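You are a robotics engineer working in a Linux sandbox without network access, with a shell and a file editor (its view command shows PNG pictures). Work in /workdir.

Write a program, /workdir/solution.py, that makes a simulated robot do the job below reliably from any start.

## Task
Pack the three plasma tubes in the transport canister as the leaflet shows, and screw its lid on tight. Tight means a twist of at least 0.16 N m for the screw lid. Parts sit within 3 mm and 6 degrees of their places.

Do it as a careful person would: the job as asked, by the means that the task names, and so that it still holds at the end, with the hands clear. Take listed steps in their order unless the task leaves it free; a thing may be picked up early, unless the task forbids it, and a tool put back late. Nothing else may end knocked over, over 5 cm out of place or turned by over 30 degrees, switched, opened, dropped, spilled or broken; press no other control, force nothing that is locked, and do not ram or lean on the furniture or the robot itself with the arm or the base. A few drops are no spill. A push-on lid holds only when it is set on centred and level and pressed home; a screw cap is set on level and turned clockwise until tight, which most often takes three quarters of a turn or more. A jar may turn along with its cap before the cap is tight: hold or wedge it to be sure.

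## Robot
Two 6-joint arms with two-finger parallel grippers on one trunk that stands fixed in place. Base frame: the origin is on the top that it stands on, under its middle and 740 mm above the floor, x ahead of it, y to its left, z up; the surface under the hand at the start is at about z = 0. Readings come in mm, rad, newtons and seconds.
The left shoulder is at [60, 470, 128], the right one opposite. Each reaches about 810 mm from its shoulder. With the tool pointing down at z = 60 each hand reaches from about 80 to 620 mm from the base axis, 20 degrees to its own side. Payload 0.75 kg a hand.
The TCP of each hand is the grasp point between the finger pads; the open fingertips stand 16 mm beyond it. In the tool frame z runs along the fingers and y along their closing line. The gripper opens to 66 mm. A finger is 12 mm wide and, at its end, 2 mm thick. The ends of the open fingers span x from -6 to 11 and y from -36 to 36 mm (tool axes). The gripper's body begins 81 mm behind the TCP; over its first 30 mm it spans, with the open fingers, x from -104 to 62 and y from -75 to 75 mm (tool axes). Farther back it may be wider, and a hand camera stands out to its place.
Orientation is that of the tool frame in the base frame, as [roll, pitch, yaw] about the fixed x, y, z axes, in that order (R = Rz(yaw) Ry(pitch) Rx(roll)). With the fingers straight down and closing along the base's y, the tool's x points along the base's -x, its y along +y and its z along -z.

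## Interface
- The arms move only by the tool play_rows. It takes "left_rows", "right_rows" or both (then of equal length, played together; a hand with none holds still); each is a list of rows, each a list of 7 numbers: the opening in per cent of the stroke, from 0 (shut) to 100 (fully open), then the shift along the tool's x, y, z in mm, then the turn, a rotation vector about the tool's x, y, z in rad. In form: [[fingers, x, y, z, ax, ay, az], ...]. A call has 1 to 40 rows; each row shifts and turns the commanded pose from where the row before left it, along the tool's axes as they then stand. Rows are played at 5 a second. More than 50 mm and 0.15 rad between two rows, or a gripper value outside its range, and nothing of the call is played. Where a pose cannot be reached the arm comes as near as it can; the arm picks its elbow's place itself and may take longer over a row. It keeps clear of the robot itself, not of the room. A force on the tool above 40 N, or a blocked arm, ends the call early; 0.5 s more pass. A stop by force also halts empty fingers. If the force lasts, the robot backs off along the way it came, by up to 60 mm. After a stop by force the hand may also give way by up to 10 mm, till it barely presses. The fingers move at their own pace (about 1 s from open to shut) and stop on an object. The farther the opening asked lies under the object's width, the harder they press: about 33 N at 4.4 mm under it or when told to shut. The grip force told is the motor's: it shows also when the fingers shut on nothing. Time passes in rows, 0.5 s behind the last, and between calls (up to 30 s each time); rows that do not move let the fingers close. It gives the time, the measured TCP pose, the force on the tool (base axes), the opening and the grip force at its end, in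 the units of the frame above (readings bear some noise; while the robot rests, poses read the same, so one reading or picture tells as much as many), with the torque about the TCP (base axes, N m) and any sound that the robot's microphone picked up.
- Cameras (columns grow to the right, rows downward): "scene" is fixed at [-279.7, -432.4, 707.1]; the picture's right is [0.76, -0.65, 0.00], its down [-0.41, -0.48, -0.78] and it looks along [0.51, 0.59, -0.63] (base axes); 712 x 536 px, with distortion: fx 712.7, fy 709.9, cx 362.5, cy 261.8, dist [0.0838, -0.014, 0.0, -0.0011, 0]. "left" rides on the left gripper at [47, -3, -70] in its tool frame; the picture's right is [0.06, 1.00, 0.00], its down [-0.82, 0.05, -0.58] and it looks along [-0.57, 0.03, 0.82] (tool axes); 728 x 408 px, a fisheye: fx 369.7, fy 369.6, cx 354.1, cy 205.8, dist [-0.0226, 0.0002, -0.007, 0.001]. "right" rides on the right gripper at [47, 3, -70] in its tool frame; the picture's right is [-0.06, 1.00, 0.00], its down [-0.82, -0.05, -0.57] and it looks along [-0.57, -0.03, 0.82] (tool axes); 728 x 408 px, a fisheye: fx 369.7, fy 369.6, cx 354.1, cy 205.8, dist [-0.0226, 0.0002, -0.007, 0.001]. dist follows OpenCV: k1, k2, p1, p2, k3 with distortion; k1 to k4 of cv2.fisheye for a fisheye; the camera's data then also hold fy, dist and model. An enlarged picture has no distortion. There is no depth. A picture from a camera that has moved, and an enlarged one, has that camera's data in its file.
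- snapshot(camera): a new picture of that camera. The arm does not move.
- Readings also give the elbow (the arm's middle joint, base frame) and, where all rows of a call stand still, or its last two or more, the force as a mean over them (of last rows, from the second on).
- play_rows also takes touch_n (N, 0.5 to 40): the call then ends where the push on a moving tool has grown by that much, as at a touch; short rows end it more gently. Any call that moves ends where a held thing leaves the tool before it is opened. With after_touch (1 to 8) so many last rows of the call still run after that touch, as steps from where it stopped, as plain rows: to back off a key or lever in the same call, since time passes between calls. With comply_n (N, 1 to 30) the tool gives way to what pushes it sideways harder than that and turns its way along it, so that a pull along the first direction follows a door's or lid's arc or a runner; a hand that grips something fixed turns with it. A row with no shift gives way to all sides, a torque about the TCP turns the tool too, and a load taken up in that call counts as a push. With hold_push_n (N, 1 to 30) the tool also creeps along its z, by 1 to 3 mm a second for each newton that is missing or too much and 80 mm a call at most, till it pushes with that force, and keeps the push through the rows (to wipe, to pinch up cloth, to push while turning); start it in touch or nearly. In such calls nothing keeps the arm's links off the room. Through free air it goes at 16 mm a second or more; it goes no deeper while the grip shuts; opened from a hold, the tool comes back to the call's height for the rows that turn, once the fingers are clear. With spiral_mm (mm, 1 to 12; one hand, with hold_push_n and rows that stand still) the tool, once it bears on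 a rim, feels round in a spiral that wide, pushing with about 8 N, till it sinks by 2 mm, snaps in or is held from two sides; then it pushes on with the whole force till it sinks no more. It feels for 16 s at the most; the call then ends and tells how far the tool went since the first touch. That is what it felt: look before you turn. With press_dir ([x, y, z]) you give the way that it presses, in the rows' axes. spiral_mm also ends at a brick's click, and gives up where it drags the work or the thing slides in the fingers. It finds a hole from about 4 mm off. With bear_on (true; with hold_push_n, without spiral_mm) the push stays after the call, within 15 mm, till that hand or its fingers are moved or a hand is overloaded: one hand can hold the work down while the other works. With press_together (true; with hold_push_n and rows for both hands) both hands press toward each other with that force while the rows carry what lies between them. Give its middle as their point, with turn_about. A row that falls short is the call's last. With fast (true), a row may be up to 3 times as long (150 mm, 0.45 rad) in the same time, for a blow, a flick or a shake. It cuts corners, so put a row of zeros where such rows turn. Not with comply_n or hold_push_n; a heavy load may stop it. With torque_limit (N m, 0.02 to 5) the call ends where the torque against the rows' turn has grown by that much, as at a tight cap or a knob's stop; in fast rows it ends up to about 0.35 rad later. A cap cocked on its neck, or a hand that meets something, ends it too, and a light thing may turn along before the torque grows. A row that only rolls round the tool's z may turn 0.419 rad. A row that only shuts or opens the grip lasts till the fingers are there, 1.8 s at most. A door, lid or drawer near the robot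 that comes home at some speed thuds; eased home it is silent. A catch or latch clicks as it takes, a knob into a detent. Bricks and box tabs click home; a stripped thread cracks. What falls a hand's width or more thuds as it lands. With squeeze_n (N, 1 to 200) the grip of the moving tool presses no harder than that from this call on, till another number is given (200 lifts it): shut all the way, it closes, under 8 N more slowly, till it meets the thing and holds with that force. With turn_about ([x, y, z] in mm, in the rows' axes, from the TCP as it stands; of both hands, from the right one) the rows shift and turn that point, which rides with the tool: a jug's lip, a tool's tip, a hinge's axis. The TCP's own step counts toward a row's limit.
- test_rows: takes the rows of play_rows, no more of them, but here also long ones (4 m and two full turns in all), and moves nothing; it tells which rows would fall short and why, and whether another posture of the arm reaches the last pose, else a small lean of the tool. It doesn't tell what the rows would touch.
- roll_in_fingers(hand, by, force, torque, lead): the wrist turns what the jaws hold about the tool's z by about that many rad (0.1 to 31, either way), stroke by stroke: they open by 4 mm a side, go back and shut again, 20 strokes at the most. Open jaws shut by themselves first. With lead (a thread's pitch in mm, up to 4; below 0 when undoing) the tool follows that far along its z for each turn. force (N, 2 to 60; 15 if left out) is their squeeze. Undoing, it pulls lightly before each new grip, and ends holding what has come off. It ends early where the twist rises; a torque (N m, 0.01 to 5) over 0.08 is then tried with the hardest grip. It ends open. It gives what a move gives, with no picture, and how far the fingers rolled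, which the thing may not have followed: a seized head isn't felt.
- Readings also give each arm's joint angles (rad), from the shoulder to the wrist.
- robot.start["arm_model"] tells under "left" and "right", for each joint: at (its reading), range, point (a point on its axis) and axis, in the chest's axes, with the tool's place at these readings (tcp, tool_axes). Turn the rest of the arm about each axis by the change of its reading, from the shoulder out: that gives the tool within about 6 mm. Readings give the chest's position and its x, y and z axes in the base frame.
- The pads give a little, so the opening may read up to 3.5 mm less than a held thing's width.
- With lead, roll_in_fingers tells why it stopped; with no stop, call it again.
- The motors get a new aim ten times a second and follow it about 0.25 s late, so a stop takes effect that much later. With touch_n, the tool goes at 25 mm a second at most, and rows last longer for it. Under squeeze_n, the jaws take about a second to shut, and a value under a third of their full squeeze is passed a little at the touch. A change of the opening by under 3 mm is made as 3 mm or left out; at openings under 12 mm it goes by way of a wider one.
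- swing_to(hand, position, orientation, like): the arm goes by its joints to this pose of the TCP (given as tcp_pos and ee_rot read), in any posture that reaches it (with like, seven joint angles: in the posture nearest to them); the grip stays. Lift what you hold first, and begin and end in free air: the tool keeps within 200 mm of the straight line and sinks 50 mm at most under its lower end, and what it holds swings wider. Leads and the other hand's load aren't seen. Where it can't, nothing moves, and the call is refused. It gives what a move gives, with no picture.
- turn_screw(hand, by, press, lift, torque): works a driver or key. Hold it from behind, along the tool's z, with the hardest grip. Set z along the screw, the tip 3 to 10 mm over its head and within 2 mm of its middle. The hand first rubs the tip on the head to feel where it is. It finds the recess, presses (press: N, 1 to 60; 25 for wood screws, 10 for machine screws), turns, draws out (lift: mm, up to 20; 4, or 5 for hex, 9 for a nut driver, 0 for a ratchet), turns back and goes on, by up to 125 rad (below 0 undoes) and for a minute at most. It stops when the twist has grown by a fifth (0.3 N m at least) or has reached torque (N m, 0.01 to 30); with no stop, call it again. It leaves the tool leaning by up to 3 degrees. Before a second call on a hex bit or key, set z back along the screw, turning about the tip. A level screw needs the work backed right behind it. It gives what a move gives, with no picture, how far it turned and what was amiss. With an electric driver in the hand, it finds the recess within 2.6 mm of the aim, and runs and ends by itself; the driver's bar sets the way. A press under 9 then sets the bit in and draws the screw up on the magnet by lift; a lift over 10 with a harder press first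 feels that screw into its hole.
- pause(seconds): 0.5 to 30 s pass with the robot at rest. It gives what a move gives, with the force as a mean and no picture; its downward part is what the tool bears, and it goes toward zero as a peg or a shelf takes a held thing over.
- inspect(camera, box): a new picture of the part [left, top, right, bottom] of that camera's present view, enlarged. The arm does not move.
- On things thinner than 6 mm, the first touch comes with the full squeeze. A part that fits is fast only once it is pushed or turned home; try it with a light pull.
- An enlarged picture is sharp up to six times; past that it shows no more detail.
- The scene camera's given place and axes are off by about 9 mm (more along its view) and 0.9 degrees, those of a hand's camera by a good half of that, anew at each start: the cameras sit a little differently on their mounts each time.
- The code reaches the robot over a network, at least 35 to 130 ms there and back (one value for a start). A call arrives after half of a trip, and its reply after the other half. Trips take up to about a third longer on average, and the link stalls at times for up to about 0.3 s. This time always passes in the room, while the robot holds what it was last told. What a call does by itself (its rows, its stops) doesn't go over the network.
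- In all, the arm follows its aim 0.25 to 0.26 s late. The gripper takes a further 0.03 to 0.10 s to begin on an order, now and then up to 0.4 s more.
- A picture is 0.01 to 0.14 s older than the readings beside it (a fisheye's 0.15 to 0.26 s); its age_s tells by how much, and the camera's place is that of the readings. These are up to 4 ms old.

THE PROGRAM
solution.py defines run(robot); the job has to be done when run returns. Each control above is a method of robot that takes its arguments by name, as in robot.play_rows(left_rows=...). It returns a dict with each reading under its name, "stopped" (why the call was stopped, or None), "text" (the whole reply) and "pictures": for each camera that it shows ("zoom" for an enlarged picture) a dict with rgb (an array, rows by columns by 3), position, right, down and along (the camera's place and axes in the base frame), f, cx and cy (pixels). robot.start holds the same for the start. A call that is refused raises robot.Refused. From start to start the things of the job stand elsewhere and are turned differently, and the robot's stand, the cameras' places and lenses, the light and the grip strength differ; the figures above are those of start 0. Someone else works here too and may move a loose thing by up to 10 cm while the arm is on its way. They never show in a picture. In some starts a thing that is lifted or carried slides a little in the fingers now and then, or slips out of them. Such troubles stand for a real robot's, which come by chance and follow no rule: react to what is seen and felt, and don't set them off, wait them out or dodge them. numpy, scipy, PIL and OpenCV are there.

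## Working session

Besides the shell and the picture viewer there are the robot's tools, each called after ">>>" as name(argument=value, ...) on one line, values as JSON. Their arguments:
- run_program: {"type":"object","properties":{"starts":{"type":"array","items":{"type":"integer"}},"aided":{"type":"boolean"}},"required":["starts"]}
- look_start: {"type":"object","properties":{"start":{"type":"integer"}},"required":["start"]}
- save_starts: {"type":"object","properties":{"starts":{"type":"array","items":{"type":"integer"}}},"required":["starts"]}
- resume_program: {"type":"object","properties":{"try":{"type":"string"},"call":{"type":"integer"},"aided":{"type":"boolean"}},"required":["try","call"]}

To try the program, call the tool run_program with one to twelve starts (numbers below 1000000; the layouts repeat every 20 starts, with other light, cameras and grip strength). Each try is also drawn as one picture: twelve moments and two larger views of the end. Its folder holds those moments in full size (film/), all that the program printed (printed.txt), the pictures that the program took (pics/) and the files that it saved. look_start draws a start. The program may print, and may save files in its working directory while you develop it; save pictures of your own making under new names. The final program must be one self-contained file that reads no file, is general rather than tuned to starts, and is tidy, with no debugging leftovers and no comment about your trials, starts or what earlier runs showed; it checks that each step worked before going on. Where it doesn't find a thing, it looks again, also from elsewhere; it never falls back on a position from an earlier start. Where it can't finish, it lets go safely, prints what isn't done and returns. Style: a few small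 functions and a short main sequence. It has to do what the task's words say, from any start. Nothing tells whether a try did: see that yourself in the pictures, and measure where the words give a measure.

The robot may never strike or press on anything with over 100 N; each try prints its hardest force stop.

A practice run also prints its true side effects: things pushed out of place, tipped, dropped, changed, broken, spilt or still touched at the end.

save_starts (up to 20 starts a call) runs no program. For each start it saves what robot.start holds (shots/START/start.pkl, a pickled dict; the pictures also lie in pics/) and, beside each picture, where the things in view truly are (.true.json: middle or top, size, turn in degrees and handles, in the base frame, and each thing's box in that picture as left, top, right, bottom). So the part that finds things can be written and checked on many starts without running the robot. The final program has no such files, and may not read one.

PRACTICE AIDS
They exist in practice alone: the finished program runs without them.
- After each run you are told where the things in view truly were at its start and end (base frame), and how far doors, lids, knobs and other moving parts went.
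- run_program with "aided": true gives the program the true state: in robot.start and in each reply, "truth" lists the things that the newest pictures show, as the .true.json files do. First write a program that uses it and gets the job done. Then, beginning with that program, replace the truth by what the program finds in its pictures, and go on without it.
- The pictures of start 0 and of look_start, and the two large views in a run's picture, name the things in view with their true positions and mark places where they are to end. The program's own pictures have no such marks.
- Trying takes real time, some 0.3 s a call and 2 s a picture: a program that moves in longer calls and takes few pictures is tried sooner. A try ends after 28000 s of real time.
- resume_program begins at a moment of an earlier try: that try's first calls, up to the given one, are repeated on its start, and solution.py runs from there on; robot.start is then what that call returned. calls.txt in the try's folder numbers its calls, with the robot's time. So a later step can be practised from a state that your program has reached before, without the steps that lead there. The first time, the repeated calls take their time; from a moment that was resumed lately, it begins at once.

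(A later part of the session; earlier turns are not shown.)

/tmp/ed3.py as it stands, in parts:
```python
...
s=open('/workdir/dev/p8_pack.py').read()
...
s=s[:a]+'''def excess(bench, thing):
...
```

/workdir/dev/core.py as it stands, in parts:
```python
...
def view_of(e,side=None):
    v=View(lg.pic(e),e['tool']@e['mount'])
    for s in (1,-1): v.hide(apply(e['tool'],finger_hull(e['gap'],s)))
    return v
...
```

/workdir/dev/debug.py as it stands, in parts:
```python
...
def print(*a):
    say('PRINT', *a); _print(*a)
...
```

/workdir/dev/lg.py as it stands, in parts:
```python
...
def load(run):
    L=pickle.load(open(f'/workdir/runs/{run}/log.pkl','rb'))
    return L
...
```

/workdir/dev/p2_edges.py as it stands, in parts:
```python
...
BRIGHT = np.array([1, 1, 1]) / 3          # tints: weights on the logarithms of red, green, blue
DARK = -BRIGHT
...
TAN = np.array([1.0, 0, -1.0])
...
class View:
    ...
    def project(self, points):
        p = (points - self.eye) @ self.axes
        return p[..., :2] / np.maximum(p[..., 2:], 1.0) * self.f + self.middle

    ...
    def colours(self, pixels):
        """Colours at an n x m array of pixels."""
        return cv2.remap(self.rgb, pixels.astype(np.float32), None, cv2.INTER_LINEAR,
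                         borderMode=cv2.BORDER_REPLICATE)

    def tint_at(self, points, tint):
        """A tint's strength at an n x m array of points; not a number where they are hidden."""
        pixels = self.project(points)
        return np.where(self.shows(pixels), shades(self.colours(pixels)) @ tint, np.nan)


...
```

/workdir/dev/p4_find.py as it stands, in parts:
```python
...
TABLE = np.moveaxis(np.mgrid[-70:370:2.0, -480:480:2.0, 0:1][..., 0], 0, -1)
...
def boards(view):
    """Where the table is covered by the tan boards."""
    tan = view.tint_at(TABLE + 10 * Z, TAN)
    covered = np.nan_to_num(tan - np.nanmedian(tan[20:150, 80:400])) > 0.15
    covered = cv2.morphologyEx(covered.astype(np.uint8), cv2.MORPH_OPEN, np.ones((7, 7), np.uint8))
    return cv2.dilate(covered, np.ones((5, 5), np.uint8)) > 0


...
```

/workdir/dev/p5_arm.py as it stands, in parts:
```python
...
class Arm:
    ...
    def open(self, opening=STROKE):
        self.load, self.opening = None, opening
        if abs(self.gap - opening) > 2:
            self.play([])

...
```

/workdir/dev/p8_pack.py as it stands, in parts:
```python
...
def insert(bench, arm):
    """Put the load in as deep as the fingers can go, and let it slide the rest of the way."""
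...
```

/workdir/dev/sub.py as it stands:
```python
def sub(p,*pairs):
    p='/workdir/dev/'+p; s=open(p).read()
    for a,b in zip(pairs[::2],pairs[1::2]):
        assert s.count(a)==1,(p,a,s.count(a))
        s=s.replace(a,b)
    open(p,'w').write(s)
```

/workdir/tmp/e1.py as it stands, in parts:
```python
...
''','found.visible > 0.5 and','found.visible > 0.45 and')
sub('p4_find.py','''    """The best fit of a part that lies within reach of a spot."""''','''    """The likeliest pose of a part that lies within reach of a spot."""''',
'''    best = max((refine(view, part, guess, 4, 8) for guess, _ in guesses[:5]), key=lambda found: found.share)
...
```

```bash
cd /workdir && cat tmp/trk.py; echo ------; cat tmp/padt.py; echo ------; cat dev/plan.py; echo -----; cat dev/sub.py; cat dev/show.sh; cat dev/multi.py; ls runs | tail -20
```

```text
exec(open('/workdir/dev/core.py').read())
import re,glob,time
from multiprocessing import Pool
def jobs_of(f):
    out=[]
    for l in open(f):
        m=re.match(r'\[\d+ p(\d+) t\d+\]\s+see canister \[(.*?)\] ax\[(.*?)\] (\S+) (\S+)\s+\S*\s*T\[(.*?)\] t(\d+)',l)
        if m and float(m.group(4))<0.88: out.append((int(m.group(1)),np.array(m.group(2).split(),float),float(m.group(4)),float(m.group(5)),np.array(m.group(6).split(','),float)))
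    return out
def work(f):
    L=pickle.load(open(f.replace('say.txt','log.pkl'),'rb')); res=[]
    for p,c,sh,vis,T in jobs_of(f):
        e=L[p]; v=view_of(e); centre,rad=e['args']; reach=rad-CANISTER.size
        h=np.unpackbits(e['hidden'])[:v.hidden[::4,::4].size].reshape(v.hidden[::4,::4].shape); v.hidden=cv2.resize(h,None,fx=4,fy=4,interpolation=0)[:v.hidden.shape[0],:v.hidden.shape[1]]
        g=pose(centre); t0=time.time()
        fs=[refine(v,CANISTER,best_shift(v,CANISTER.edges,g,grid(reach,1.5,(z,)))[0]) for z in range(-12,13,4)]
        r=max(fs,key=lambda r:r.share)
        res.append(f"{f.split('/')[-2]} p{p} reach {reach:.0f} old {(c-T).round(1)} {sh} new {(r.pose[:3,3]-T).round(1)} {r.share:.2f} {r.visible:.2f} {[int(x.share*100) for x in fs]} {time.time()-t0:.1f}")
    return res
for r in Pool(2).map(work,sorted(glob.glob('/workdir/runs/032_start*/say.txt'))): print(*r,sep='\n')
------
exec(open('/workdir/dev/core.py').read())
import re,glob,time
from multiprocessing import Pool
jobs=[]
for f in sorted(glob.glob('/workdir/runs/0[23][0-9]_start*/say.txt')):
    if int(f.split('/')[-2][:3])<26: continue
    for l in open(f):
        m=re.match(r'\[\d+ p(\d+) t\d+\]\s+see pad \[(.*?)\] ax\[(.*?)\] (\S+) \S+\s+\S*\s*T\[(.*?)\] t(\d+)',l)
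        if m and float(m.group(4))>0.45: jobs.append((f,int(m.group(1)),np.array(m.group(2).split(),float),np.array(m.group(3).split(),float),int(m.group(6))))
def full(eye): return joined(PAD.edges(eye),circle(eye, 8*np.sign(eye[2])*Z, 21.1, ANY, 70))
def tight(v,r): return fit(v,full,r.pose,0.3,3)
def ring(v,r,t=14,n=6,tight=tight):
    return max((tight(v,fit(v,PAD.edges,nudged(r.pose,np.r_[0,0,0,d]),2,6)) for d in [np.zeros(3),*(t*around(np.arange(n)*2*np.pi/n))]),key=lambda r:r.share)
def sight(v,r,tilts,n):
    eye=unit(v.eye-r.pose[:3,3]); base=turn_onto(Z,eye)
    axes=[r.pose[:3,2]]+[base@a for t in tilts for a in leaning(t,n)]
    return max((tight(v,fit(v,PAD.edges,pose(r.pose[:3,3],turn_onto(Z,a)),2,6)) for a in axes),key=lambda r:r.share)
def work(j):
    f,p,c,ax,t=j; e=pickle.load(open(f.replace('say.txt','log.pkl'),'rb'))[p]; v=view_of(e); out=[]
    r0=refine(v,PAD,pose(c,turn_onto(Z,ax)))
    r1=refine(v,PAD,scan(v,LOOSE_PAD,c*[1,1,0]+[3,-2,17],10))
    for r in [x for r in (r0,r1) for x in (ring(v,r,20,6),sight(v,r,(18,),8),sight(v,r,(12,26),8))]:
        out.append((round(np.degrees(angle(r.pose[:3,2],Z))),round(r.share*100)))
    return f.split('/')[-2],p,t,np.array(out)
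for r in Pool(2).map(work,jobs):
    if np.abs(r[3][:,0]-r[2]).max()>4 or r[3][:,1].min()<75: print(*r[:3],*r[3])
print(len(jobs))
------
exec(open('/workdir/dev/core.py').read())
class R: pass
def mkbench(s=0):
    r=R(); r.start=pickle.load(open(f'/workdir/shots/{s}/start.pkl','rb')); return Bench(r)
def P(c,ax=(0,0,1)): return pose(np.array(c,float),turn_onto(Z,unit(np.array(ax,float))))
def racks(b): b.rack=[post(t.place*[1,1,0],t.place*[1,1,0]+38*Z,25) for t in b.tubes]
-----
def sub(p,*pairs):
    p='/workdir/dev/'+p; s=open(p).read()
    for a,b in zip(pairs[::2],pairs[1::2]):
        assert s.count(a)==1,(p,a,s.count(a))
        s=s.replace(a,b)
    open(p,'w').write(s)
#!/bin/bash
# show.sh RUN [from-pattern]: the log without the calibration views
awk -v p="${2:-calib left}" '$0~p{f=1} f' /workdir/runs/$1/say.txt | cut -c1-${3:-170}
import sys; sys.path.insert(0,'/workdir/dev')
import lg
from sheet import sheet
ims=[];lab=[]
for a in sys.argv[3:]:
    run,idx=a.split(':'); import glob; run=glob.glob(f'/workdir/runs/{run.replace("_","_start")}')[0].split('/')[-1]; L=lg.load(run)
    for i in map(int,idx.split(',')):
        e=L[i]; e['fits']=sorted(e['fits'][-5:],key=lambda f:f[1])[-1:] if len(e['fits'])==5 else e['fits'][-1:]
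        ims.append(lg.draw(e)); lab.append(f"{run} {i} "+" ".join(f"{s:.2f}" for _,s in e['fits']))
sheet(ims,int(sys.argv[1]),int(sys.argv[2]),'/workdir/tmp/s.png',lab)
029_start42
029_start43
029_start44
029_start45
029_start47
029_start58
030_start44
031_start44
032_start46
032_start49
032_start50
032_start51
032_start52
032_start53
032_start54
032_start55
032_start57
032_start59
032_start64
032_start78
```

```bash
cd /workdir && cut -c1-200 runs/032_start53/say.txt | head -150
```

```text
[0 p-1 t0] STEP survey
[0 p-1 t0] STEP find_mount
[2 p0 t6] mount left 1.00
[2 p0 t6] STEP find_mount
[6 p1 t17] mount right 1.00
[6 p1 t17] STEP calibrate
[12 p3 t30]   see canister [165.8  91.9  34.4] ax[-0.03 -0.03  1.  ] 0.95 1.00  T[170.0, 76.0, 31.0] t0 y-75.0
[15 p4 t35]   see canister [167.1  89.7  33.9] ax[-0.04 -0.03  1.  ] 0.94 1.00  T[170.0, 76.0, 31.0] t0 y-75.0
[18 p5 t40]   see canister [155.5  81.5  30.4] ax[ 0.01 -0.    1.  ] 0.92 1.00  T[170.0, 76.0, 31.0] t0 y-75.0
[20 p6 t44]   see canister [155.8  79.3  31.1] ax[ 0.01 -0.    1.  ] 0.98 1.00  T[170.0, 76.0, 31.0] t0 y-75.0
[22 p7 t50]   see canister [156.4  78.5  29.3] ax[-0.  0.  1.] 0.95 1.00  T[170.0, 76.0, 31.0] t0 y-75.0
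[24 p8 t54]   see canister [156.6  80.3  28.8] ax[-0.    0.01  1.  ] 0.91 1.00  T[170.0, 76.0, 31.0] t0 y-75.0
[26 p9 t60]   see canister [156.9  79.   28.8] ax[-0.  0.  1.] 0.97 1.00  T[170.0, 76.0, 31.0] t0 y-75.0
[30 p10 t68]   see canister [155.8  80.   27.4] ax[0.01 0.   1.  ] 0.94 1.00  T[170.0, 76.0, 31.0] t0 y-75.0
[30 p10 t68] calib right [-0.   -0.19  0.63  1.89  1.71  0.72] [156.55  79.72  28.19]
[30 p10 t68] STEP calibrate
[36 p12 t83]   see canister [144.6  69.1  21.3] ax[0.07 0.07 1.  ] 0.90 1.00  T[170.0, 76.0, 31.0] t0 y-75.0
[39 p13 t89]   see canister [158.8  56.7  29.4] ax[0.04 0.01 1.  ] 0.46 1.00  T[170.0, 76.0, 31.0] t0 y-75.0
[39 p13 t89] PRINT the canister is not where it was; trying again
[43 p15 t97]   see canister [144.4  68.5  21.3] ax[0.07 0.07 0.99] 0.90 1.00  T[170.0, 76.0, 31.0] t0 y-75.0
[45 p16 t101]   see canister [162.7  55.4  28.8] ax[0.   0.09 1.  ] 0.53 1.00  T[170.0, 76.0, 31.0] t0 y-75.0
[45 p16 t101] PRINT the canister is not where it was; trying again
[49 p18 t110]   see canister [144.6  68.9  21.7] ax[0.07 0.07 1.  ] 0.87 1.00  T[170.0, 76.0, 31.0] t0 y-75.0
[51 p19 t114]   see canister [160.3  56.9  28.8] ax[0.06 0.06 1.  ] 0.49 1.00  T[170.0, 76.0, 31.0] t0 y-75.0
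[51 p19 t114] PRINT the canister is not where it was; trying again
[56 p21 t124]   see canister [144.5  69.   21.3] ax[0.07 0.07 1.  ] 0.90 1.00  T[170.0, 76.0, 31.0] t0 y-75.0
[58 p22 t128]   see canister [160.1  57.5  29.1] ax[0.06 0.05 1.  ] 0.51 1.00  T[170.0, 76.0, 31.0] t0 y-75.0
[58 p22 t128] PRINT the canister is not where it was; trying again
[58 p22 t128] STEP find_mount
[60 p23 t133] mount left 1.00
[60 p23 t133] STEP find_mount
[62 p24 t138] mount right 1.00
[62 p24 t138] STEP calibrate
[68 p26 t151]   see canister [156.2  79.7  27.7] ax[0.01 0.   1.  ] 0.93 1.00  T[170.0, 76.0, 31.0] t0 y-75.0
[71 p27 t157]   see canister [156.5  78.9  27.8] ax[0. 0. 1.] 0.94 1.00  T[170.0, 76.0, 31.0] t0 y-75.0
[73 p28 t161]   see canister [155.5  81.7  30.7] ax[ 0.01 -0.    1.  ] 0.93 1.00  T[170.0, 76.0, 31.0] t0 y-75.0
[75 p29 t165]   see canister [155.4  80.2  30.8] ax[ 0.01 -0.01  1.  ] 0.98 1.00  T[170.0, 76.0, 31.0] t0 y-75.0
[77 p30 t171]   see canister [156.1  79.1  29.2] ax[-0.  0.  1.] 0.96 1.00  T[170.0, 76.0, 31.0] t0 y-75.0
[79 p31 t175]   see canister [156.7  80.6  29. ] ax[-0.    0.01  1.  ] 0.92 1.00  T[170.0, 76.0, 31.0] t0 y-75.0
[81 p32 t181]   see canister [156.7  78.9  28.7] ax[-0.  0.  1.] 0.96 1.00  T[170.0, 76.0, 31.0] t0 y-75.0
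[85 p33 t188]   see canister [155.7  80.2  27.7] ax[0.01 0.   1.  ] 0.94 1.00  T[170.0, 76.0, 31.0] t0 y-75.0
[85 p33 t188] calib right [ 0.   -0.18  0.59  1.89  1.77  0.73] [156.58  79.62  28.47]
[85 p33 t188] STEP calibrate
[91 p35 t204]   see canister [144.8  68.6  21.3] ax[0.07 0.07 0.99] 0.88 1.00  T[170.0, 76.0, 31.0] t0 y-75.0
[93 p36 t208]   see canister [158.6  57.5  29.2] ax[0.05 0.01 1.  ] 0.47 1.00  T[170.0, 76.0, 31.0] t0 y-75.0
[93 p36 t208] PRINT the canister is not where it was; trying again
[97 p38 t216]   see canister [144.5  68.8  21.1] ax[0.07 0.07 0.99] 0.88 1.00  T[170.0, 76.0, 31.0] t0 y-75.0
[99 p39 t221]   see canister [163.   54.6  28. ] ax[0.  0.1 1. ] 0.56 1.00  T[170.0, 76.0, 31.0] t0 y-75.0
[101 p40 t225]   see canister [160.6  98.1  39.5] ax[ 0.04 -0.01  1.  ] 0.94 1.00  T[170.0, 76.0, 31.0] t0 y-75.0
[101 p40 t225] PRINT the views of the canister do not agree; trying again
[105 p42 t231]   see canister [152.6  93.6  44.3] ax[ 0.05 -0.02  1.  ] 0.98 1.00  T[170.0, 76.0, 31.0] t0 y-75.0
[107 p43 t235]   see canister [157.3  90.7  38.9] ax[ 0.06 -0.01  1.  ] 0.94 1.00  T[170.0, 76.0, 31.0] t0 y-75.0
[110 p44 t240]   see canister [172.2  83.4  32.1] ax[-0.01  0.01  1.  ] 0.93 1.00  T[170.0, 76.0, 31.0] t0 y-75.0
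[112 p45 t244]   see canister [166.8  83.4  30.9] ax[-0.  0.  1.] 0.97 1.00  T[170.0, 76.0, 31.0] t0 y-75.0
[116 p46 t253]   see canister [166.1  81.7  30.9] ax[ 0.01 -0.    1.  ] 0.93 1.00  T[170.0, 76.0, 31.0] t0 y-75.0
[118 p47 t257]   see canister [169.6  80.9  29.8] ax[-0. -0.  1.] 0.93 1.00  T[170.0, 76.0, 31.0] t0 y-75.0
[120 p48 t261]   see canister [167.7  81.7  29.5] ax[0. 0. 1.] 0.97 1.00  T[170.0, 76.0, 31.0] t0 y-75.0
[124 p49 t269]   see canister [168.6  80.4  28.9] ax[-0.    0.01  1.  ] 0.94 1.00  T[170.0, 76.0, 31.0] t0 y-75.0
[124 p49 t269] calib left [ 0.    0.15  0.36 -3.92  2.64 -2.87] [167.93  81.46  28.75]
[124 p49 t269] agree [-11.35  -1.84  -0.28] 0.81 -0.56
[128 p51 t275]   see tube [151.8 216.1  48.2] ax[0.04 0.01 1.  ] 0.94 1.00  T[163.0, 212.0, 51.0] t0 y-79.0
[130 p52 t277]   see tube [190.9 223.3  48.7] ax[0.04 0.01 1.  ] 0.96 0.95  T[202.0, 220.0, 51.0] t0 y-79.0
[132 p53 t280]   see tube [229.6 230.7  48.5] ax[0.05 0.02 1.  ] 0.96 0.94  T[241.0, 227.0, 51.0] t0 y-79.0
[134 p54 t283]   see pad [154.5 336.7  15.5] ax[-0.1   0.46  0.88] 0.99 1.00  T[165.0, 334.0, 17.0] t28 y12.0
[137 p55 t291]   see foam insert [ 129.6 -131.5   28.5] ax[0.97 0.17 0.17] 0.37 1.00  T[242.0, 364.0, 30.0] t16 y-2.0
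[139 p56 t297]   see foam insert [229.3 368.2  31.4] ax[-0.07  0.27  0.96] 0.97 1.00  T[242.0, 364.0, 30.0] t16 y-2.0
[146 p59 t315]   see lid [ 133.3 -157.    35.2] ax[-0.31 -0.11  0.95] 0.98 1.00  T[142.0, -159.0, 38.0] t19 y-58.0
[148 p60 t318] STEP pad pack
[152 p61 t329]   see canister [161.5  80.5  28.9] ax[0. 0. 1.] 0.98 1.00  T[170.0, 76.0, 31.0] t0 y-75.0
[158 p61 t340]   gripped left canister gap 51.70 cost 0.08 bend 1 off [ 0.98 -0.05 -1.49] q [1.3  0.29 1.78 0.06 1.02 0.58]
[161 p62 t344]   load [ 4.5  0.1 24.9] ax[-0.    0.01 -1.  ] 0.93 0.75 gap 51.70
[164 p62 t350]   stood
[169 p63 t362]   see pad [154.2 338.4  16.2] ax[-0.11  0.47  0.88] 1.00 1.00  T[165.0, 334.0, 17.0] t28 y12.0
[173 p63 t370]   gripped left pad gap 43.20 cost 13.49 bend 1 off [-1.09  1.27 -1.12] q [ 0.82 -0.33  2.65  0.19  0.85 -0.33]
[178 p64 t384]   load [ 3.1  0.3 12. ] ax[ 0.44  0.02 -0.9 ] 0.97 0.78 gap 43.20
[180 p64 t388] STOPPED play_rows stopped in row 1 (left hand): the force on the tool passed its limit at 41 N (the readings are from after the stop); the commanded pose is now the measured one
[181 p64 t390] PRINT the left arm was stopped; trying again
[186 p65 t404]   see pad [211.9 302.6  16.7] ax[0.01 0.   1.  ] 0.99 1.00  T[222.0, 297.0, 18.0] t0 y153.0
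[192 p65 t415]   gripped left pad gap 42.80 cost 3.64 bend 1 off [ 0.62 -0.15 -0.17] q [ 0.81 -0.17  2.47  0.08  0.79 -0.17]
[197 p66 t425]   load [ 3.3  0.1 14.3] ax[ 0.02  0.   -1.  ] 0.99 0.82 gap 42.80
[198 p67 t425]   see canister [154.8  34.4  28.7] ax[-0.  0.  1.] 0.94 1.00  T[162.0, 30.0, 31.0] t0 y-75.0
[204 p67 t435]   hover [-0.04 -0.4   8.21]
[205 p67 t437]   lowered [ 0.63 -0.13 -0.15] [-0.5, -0.1, 4.4]
[211 p68 t446]   see canister [153.2  34.3  28.9] ax[ 0. -0.  1.] 0.99 1.00  T[162.0, 30.0, 31.0] t0 y-75.0
[212 p69 t446]   excess pad -2.00 T[162.0, 29.0, 12.0] t0 y107.0
[212 p69 t446] STEP foam insert pack
[217 p70 t457]   see foam insert [225.8 371.6  30.8] ax[-0.07  0.29  0.95] 0.90 1.00  T[238.0, 367.0, 31.0] t17 y-5.0
[223 p70 t468]   gripped left foam insert gap 37.70 cost 0.69 bend 1 off [-1.36  0.97 -0.42] q [ 0.19 -0.5   2.67  0.43  0.82  0.  ]
[228 p71 t478]   load [ 1.9 -0.1 28.7] ax[ 0.02  0.   -1.  ] 0.94 0.78 gap 34.30
[229 p72 t478]   see canister [152.6  33.5  28.7] ax[0. 0. 1.] 0.96 1.00  T[162.0, 30.0, 31.0] t0 y-75.0
[235 p72 t489]   hover [-0.25 -0.4  32.54]
[237 p72 t494]   lowered [ 0.81 -1.54  2.18] [0.2, -0.1, 6.6]
[243 p73 t504]   see canister [160.4  19.2  30.1] ax[-0.    0.01  1.  ] 0.84 0.65  T[168.0, 15.0, 31.0] t0 y-73.0
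[245 p75 t504]   holes -20.00
[245 p75 t504]   excess foam insert 30.27 T[167.0, 20.0, 79.0] t17 y-60.0
[254 p75 t526] PRINT the foam insert stood 30 mm too high; trying again
[258 p76 t533]   see canister [160.3  19.4  30.4] ax[-0.    0.01  1.  ] 0.84 0.64  T[168.0, 15.0, 31.0] t0 y-72.0
[260 p78 t533]   holes -30.00
[260 p78 t533]   excess foam insert 0.00 T[169.0, 15.0, 45.0] t0 y-61.0
[260 p78 t533] STEP tube pack
[263 p79 t541]   see tube [151.7 217.9  48.3] ax[0.01 0.01 1.  ] 0.84 1.00  T[161.0, 214.0, 51.0] t0 y-78.0
[269 p79 t552]   gripped left tube gap 14.60 cost 0.38 bend 1 off [-0.51  1.07 -1.03] q [ 1.2  -0.18  2.25  0.07  1.02  1.26]
[275 p80 t563]   load [ 3.5 -0.  42.5] ax[ 0.01  0.   -1.  ] 0.69 0.69 gap 14.60
[276 p81 t563]   see canister [159.7  18.1  29.5] ax[0.   0.01 1.  ] 0.99 0.59  T[168.0, 15.0, 31.0] t0 y-72.0
[277 p82 t563]   holes -36.00
[283 p82 t574]   hover [ 0.23  0.13 36.93]
[285 p82 t578]   lowered [-0.19 -0.5  -0.35] [0.6, -2.2, 5.1]
[290 p83 t591]   see canister [160.1  18.8  29.8] ax[ 0.01 -0.    1.  ] 0.92 0.61  T[168.0, 15.0, 31.0] t0 y-72.0
[291 p84 t591]   excess tube -0.61 T[178.0, 7.0, 61.0] t0 y-81.0
[291 p84 t591] STEP tube pack
[294 p85 t599]   see tube [192.1 226.9  48.5] ax[-0.03 -0.01  1.  ] 0.96 1.00  T[200.0, 222.0, 51.0] t0 y-78.0
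[298 p85 t607]   gripped left tube gap 14.60 cost 0.21 bend 1 off [ 0.23  1.19 -1.11] q [ 1.07 -0.16  2.22  0.07  1.03 -1.75]
[304 p86 t617]   load [ 4.2  0.5 40.6] ax[-0.   -0.01 -1.  ] 0.74 0.68 gap 14.60
[305 p87 t617]   see canister [161.6  19.3  32.3] ax[0.02 0.01 1.  ] 0.83 0.61  T[168.0, 15.0, 31.0] t0 y-72.0
[306 p88 t617]   holes -34.00
[312 p88 t628]   hover [ 0.44  0.12 35.52]
[314 p88 t632]   lowered [ 1.13 -0.7  -0.65] [1.1, -1.3, 5.0]
[319 p89 t641]   see canister [161.8  19.5  32.3] ax[0.02 0.01 1.  ] 0.83 0.59  T[168.0, 15.0, 31.0] t0 y-73.0
[320 p90 t641]   excess tube -2.74 T[171.0, 27.0, 61.0] t0 y-94.0
[320 p90 t641] STEP tube pack
[323 p91 t648]   see tube [230.6 236.7  47.8] ax[-0.03 -0.03  1.  ] 0.91 1.00  T[239.0, 231.0, 51.0] t0 y-78.0
[329 p91 t659]   gripped left tube gap 14.60 cost 0.22 bend 1 off [ 0.48  1.43 -0.9 ] q [ 0.94 -0.11  2.17  0.07  1.03 -1.36]
[335 p92 t670]   load [ 2.6  0.5 39.9] ax[ 0.01 -0.01 -1.  ] 0.93 0.71 gap 14.60
[336 p93 t670]   see canister [161.2  18.7  30.1] ax[-0. -0.  1.] 0.84 0.57  T[168.0, 15.0, 31.0] t0 y-73.0
[337 p94 t670]   holes -36.00
[341 p94 t677]   hover [ 0.22 -0.62 35.55]
[343 p94 t682]   lowered [ 0.31  0.75 -0.27] [0.1, -2.6, 5.5]
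[348 p95 t693]   see canister [160.4  18.7  29.6] ax[-0.01  0.01  1.  ] 0.93 0.61  T[169.0, 14.0, 31.0] t0 y-72.0
[349 p96 t693]   excess tube -2.55 T[158.0, 10.0, 61.0] t0 y-105.0
[349 p96 t693] STEP set_lid_on
[353 p97 t705]   see lid [ 133.7 -156.6   35.2] ax[-0.3  -0.1   0.95] 0.91 1.00  T[142.0, -159.0, 38.0] t19 y-58.0
[357 p97 t712]   gripped right lid gap 58.80 cost 1.29 bend 1 off [ 4.46  0.35 -0.4 ] q [ 1.54 -0.01  2.22 -0.45  0.82  0.71]
[362 p98 t725]   load [ 8.8  0.  19.5] ax[-0.01 -0.01 -1.  ] 0.52 0.80 gap 58.80
[363 p99 t725]   see canister [160.4  17.6  28.1] ax[ 0.01 -0.01  1.  ] 0.84 0.64  T[169.0, 14.0, 31.0] t0 y-72.0
[369 p99 t736]   hover [-0.57 -0.67  7.18]
[370 p99 t738]   lowered [-0.53  0.48  0.05] [-0.7, -2.8, 4.2]
[375 p99 t754] STEP screw_on
[379 p100 t766]   see lid [160.6  17.   81. ] ax[-0.  0.  1.] 0.96 1.00  T[169.0, 14.0, 83.0] t0 y156.0
[385 p100 t777]   gripped right lid gap 58.50 cost 0.69 bend 1 off [-0.55  0.38 -0.76] q [ 1.38  0.52  1.24 -0.03  1.34 -2.6 ]
[390 p100 t793] STEP screw_on
[392 p101 t801]   see lid [160.5  16.3  78.4] ax[-0.01  0.    1.  ] 0.97 1.00  T[169.0, 14.0, 80.0] t0 y-154.0
[398 p101 t812]   gripped right lid gap 58.80 cost 0.43 bend 1 off [ 1.42 -0.35 -1.68] q [ 1.38  0.54  1.22 -0.03  1.35 -1.21]
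[402 p101 t822] STEP tighten
[402 p101 t822]   tightening left 1.24 1 0.22 0.30
[408 p102 t838]   see lid [160.5  21.4  77.2] ax[0. 0. 1.] 0.83 1.00  T[169.0, 15.0, 80.0] t0 y69.0
[418 p103 t857]   see lid [158.8  15.6  77.9] ax[-0. -0.  1.] 0.98 1.00  T[167.0, 14.0, 80.0] t0 y69.0
[424 p103 t866]   gripped right lid gap 58.50 cost 0.22 bend 1 off [ 0.19  0.47 -0.31] q [ 1.39  0.53  1.2  -0.04  1.37 -0.72]
[441 p103 t893]   twist 0.37 [-0.05, 0.03, 0.21, 0.25, 0.22, 0.26, 0.27, 0.3, 0.31, 0.29, 0.29, 0.33, 0.4, 0.14]
[449 p103 t911] STEP check_lid
[455 p104 t926]   see lid [158.2  15.6  78.2] ax[ 0. -0.  1.] 0.97 1.00  T[167.0, 14.0, 80.0] t0 y58.0
```

```bash
cd /workdir && cat dev/core.py | head -30; cat > tmp/brd.py <<'EOF'
exec(open('/workdir/dev/core.py').read())
import sys,glob
ims=[]
for run in sys.argv[1:]:
    L=pickle.load(open(f'/workdir/runs/{run}/log.pkl','rb'))
    es=[e for e in L if 'args' in e and e['args'][1]==330]
    for e in [[e for e in es if e['cam']==c][-1] for c in ('left','right')]:
        v=view_of(e)
        top=v.colours(v.project(TABLE+10*Z))
        cov=boards(v)
        im=top.copy(); edge=cv2.morphologyEx(cov.astype(np.uint8),cv2.MORPH_GRADIENT,np.ones((2,2),np.uint8))>0
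        im[edge]=[255,0,0]
        ims.append(im[::-1,::-1])
rows=[np.hstack(ims[i:i+2]) for i in range(0,len(ims),2)]
cv2.imwrite('/workdir/tmp/s.png',cv2.resize(np.vstack(rows),None,fx=1.5,fy=1.5)[:,:,::-1])
EOF
python3 tmp/brd.py 032_start53 032_start46 032_start50
```

```text
# dev: load the library parts into one namespace
import glob,pickle,sys
sys.path.insert(0,'/workdir/dev')
for f in sorted(glob.glob('/workdir/dev/p[0-9]_*.py')):
    exec(compile(open(f).read(),f,'exec'),globals())
import lg
np.set_printoptions(precision=2, suppress=True, linewidth=200)
def view_of(e,side=None):
    v=View(lg.pic(e),e['tool']@e['mount'])
    for s in (1,-1): v.hide(apply(e['tool'],finger_hull(e['gap'],s)))
    return v
def tr(e,name): return [t for t in e['truth'] if t['name']==name]
def show(v,models,gain=True):
    im=v.rgb[:,:,::-1].copy()
    if gain: im*=np.clip(170/np.percentile(im,90),1,3)
    im=np.clip(im,0,255).astype(np.uint8)
    for m,c in zip(models,[(0,255,0),(0,0,255),(255,0,0),(255,255,0),(0,255,255)]*9):
        for u,w in v.project(m.points if hasattr(m,'points') else m):
            if abs(u)<5000 and abs(w)<5000: cv2.circle(im,(int(u*8),int(w*8)),10,c,-1,cv2.LINE_AA,3)
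    return im[ WARN:0@0.350] global loadsave.cpp:1063 imwrite_ Unsupported depth image for selected encoder is fallbacked to CV_8U.
```

View /workdir/tmp/s.png

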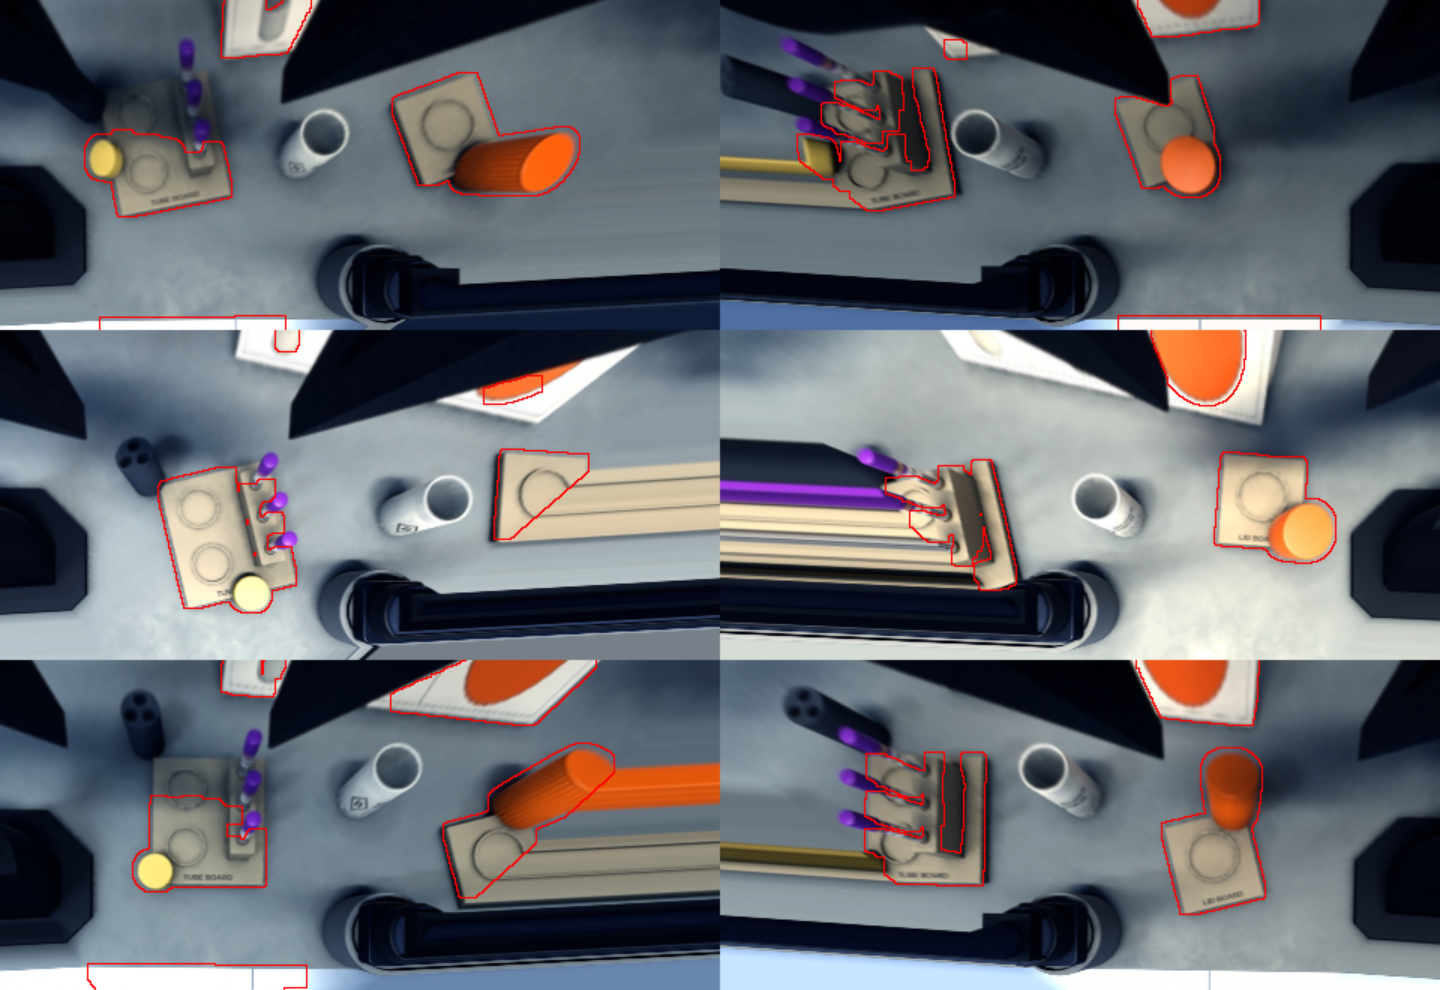

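```bash
cd /workdir && cat > tmp/brd.py <<'EOF'
exec(open('/workdir/dev/core.py').read())
import sys,glob
def boards2(view):
    tan, light = (view.tint_at(TABLE + 10 * Z, tint) for tint in (TAN, BRIGHT))
    middle = np.isfinite(tan) & (np.abs(TABLE[..., 0] - 130) < 110) & (np.abs(TABLE[..., 1]) < 400)
    trend = least_squares(lambda x: np.polyval(x, light[middle] - 5) - tan[middle], [0, np.median(tan[middle])], loss="cauchy", f_scale=0.02).x
    res=np.nan_to_num(tan - np.polyval(trend, light - 5))
    covered = res > 0.12
    covered = cv2.morphologyEx(covered.astype(np.uint8), cv2.MORPH_OPEN, np.ones((7, 7), np.uint8))
    return cv2.dilate(covered, np.ones((5, 5), np.uint8)) > 0, res, trend
ims=[]
for run in sorted(glob.glob('/workdir/runs/032_start*')):
    L=pickle.load(open(f'{run}/log.pkl','rb'))
    es=[e for e in L if 'args' in e and e['args'][1]==330]
    row=[]
    for e,sl in zip([[e for e in es if e['cam']==c][-1] for c in ('right','left')],(slice(0,240),slice(240,480))):
        v=view_of(e)
        top=v.colours(v.project(TABLE+10*Z))
        cov,res,trend=boards2(v); print(run[-2:],trend)
        im=top.copy(); edge=cv2.morphologyEx(cov.astype(np.uint8),cv2.MORPH_GRADIENT,np.ones((2,2),np.uint8))>0
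        im[edge]=[255,0,0]
        row.append(im[:,sl])
    ims.append(np.hstack(row)[::-1,::-1])
rows=[np.hstack(ims[i:i+3]) for i in range(0,len(ims),3)]
cv2.imwrite('/workdir/tmp/s.png',np.vstack(rows)[:,:,::-1].astype(np.uint8))
EOF
python3 tmp/brd.py | paste - - - - - -
```

```text
46 [ 0.27 -0.09]	46 [ 0.31 -0.17]	49 [ 0.29 -0.09]	49 [ 0.31 -0.02]	50 [ 0.26 -0.12]	50 [ 0.29 -0.2 ]
51 [ 0.27 -0.12]	51 [0.31 0.07]	52 [ 0.28 -0.03]	52 [ 0.29 -0.05]	53 [ 0.28 -0.1 ]	53 [ 0.23 -0.14]
54 [ 0.29 -0.03]	54 [ 0.29 -0.05]	55 [0.28 0.07]	55 [0.23 0.04]	57 [ 0.29 -0.04]	57 [0.3 0. ]
59 [ 0.3  -0.08]	59 [ 0.31 -0.2 ]	64 [0.3  0.11]	64 [0.3  0.01]	78 [0.29 0.01]	78 [ 0.31 -0.05]
```

View /workdir/tmp/s.png

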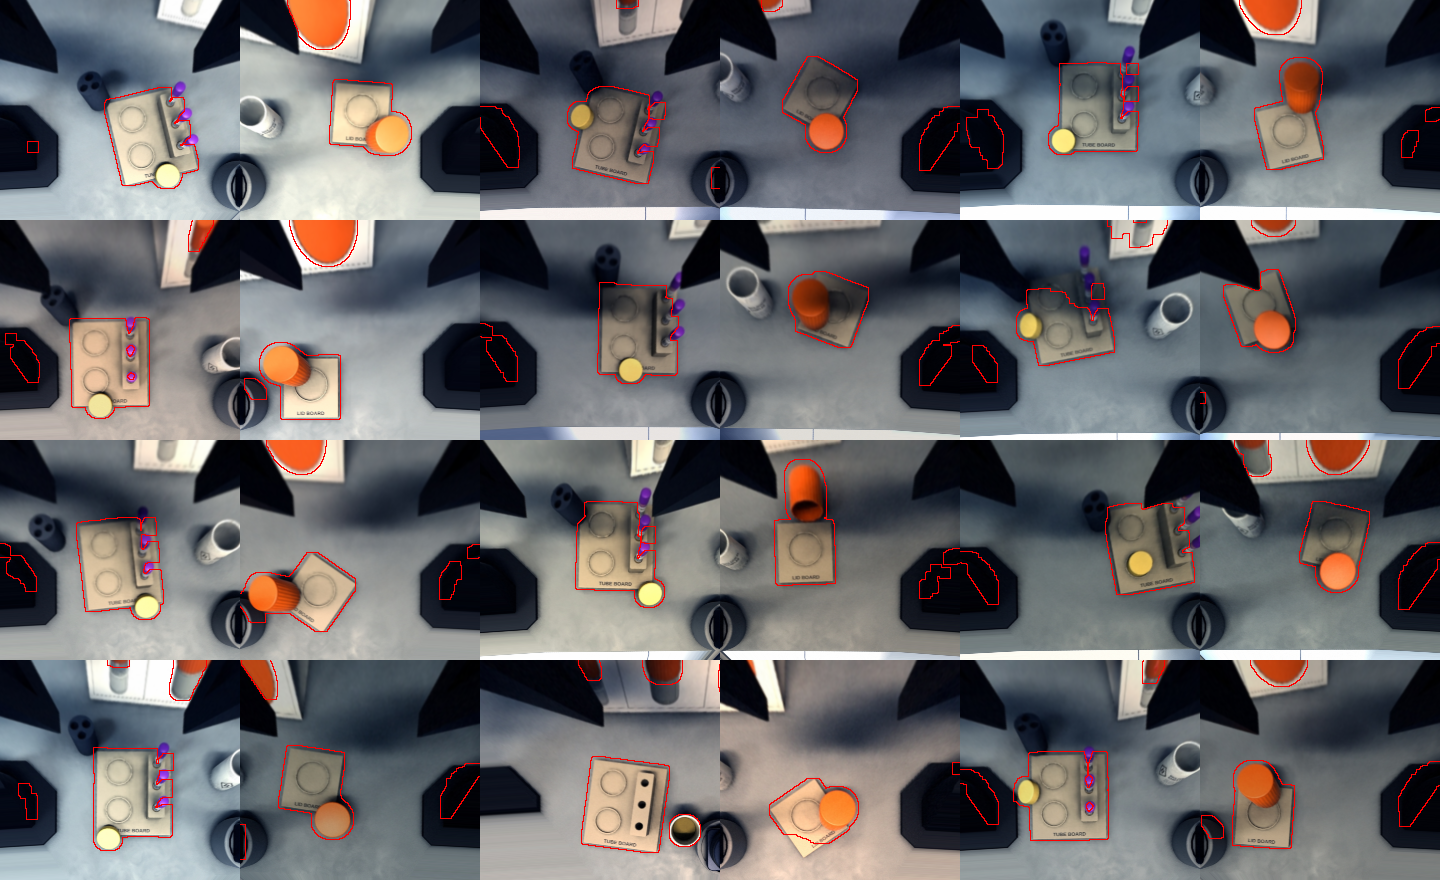

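```bash
cd /workdir && python3 - <<'EOF'
import sys; sys.path.insert(0,'dev')
from sub import sub
sub('p4_find.py','''    """Where the table is covered by the tan boards."""
    tan = view.tint_at(TABLE + 10 * Z, TAN)
    covered = np.nan_to_num(tan - np.nanmedian(tan[20:150, 80:400])) > 0.15
''','''    """Where the table is covered by the tan boards. What lies in a shadow is bluer as well as darker."""
    tan = view.tint_at(TABLE + 10 * Z, TAN + 0.3 * DARK)
    covered = np.nan_to_num(tan - np.nanmedian(tan[20:150, 80:400])) > 0.09
''')
s=open('tmp/brd.py').read().replace("cov,res,trend=boards2(v); print(run[-2:],trend)","cov=boards(v)")
open('tmp/brd.py','w').write(s)
EOF
python3 tmp/brd.py
```

```text
(no output)
```

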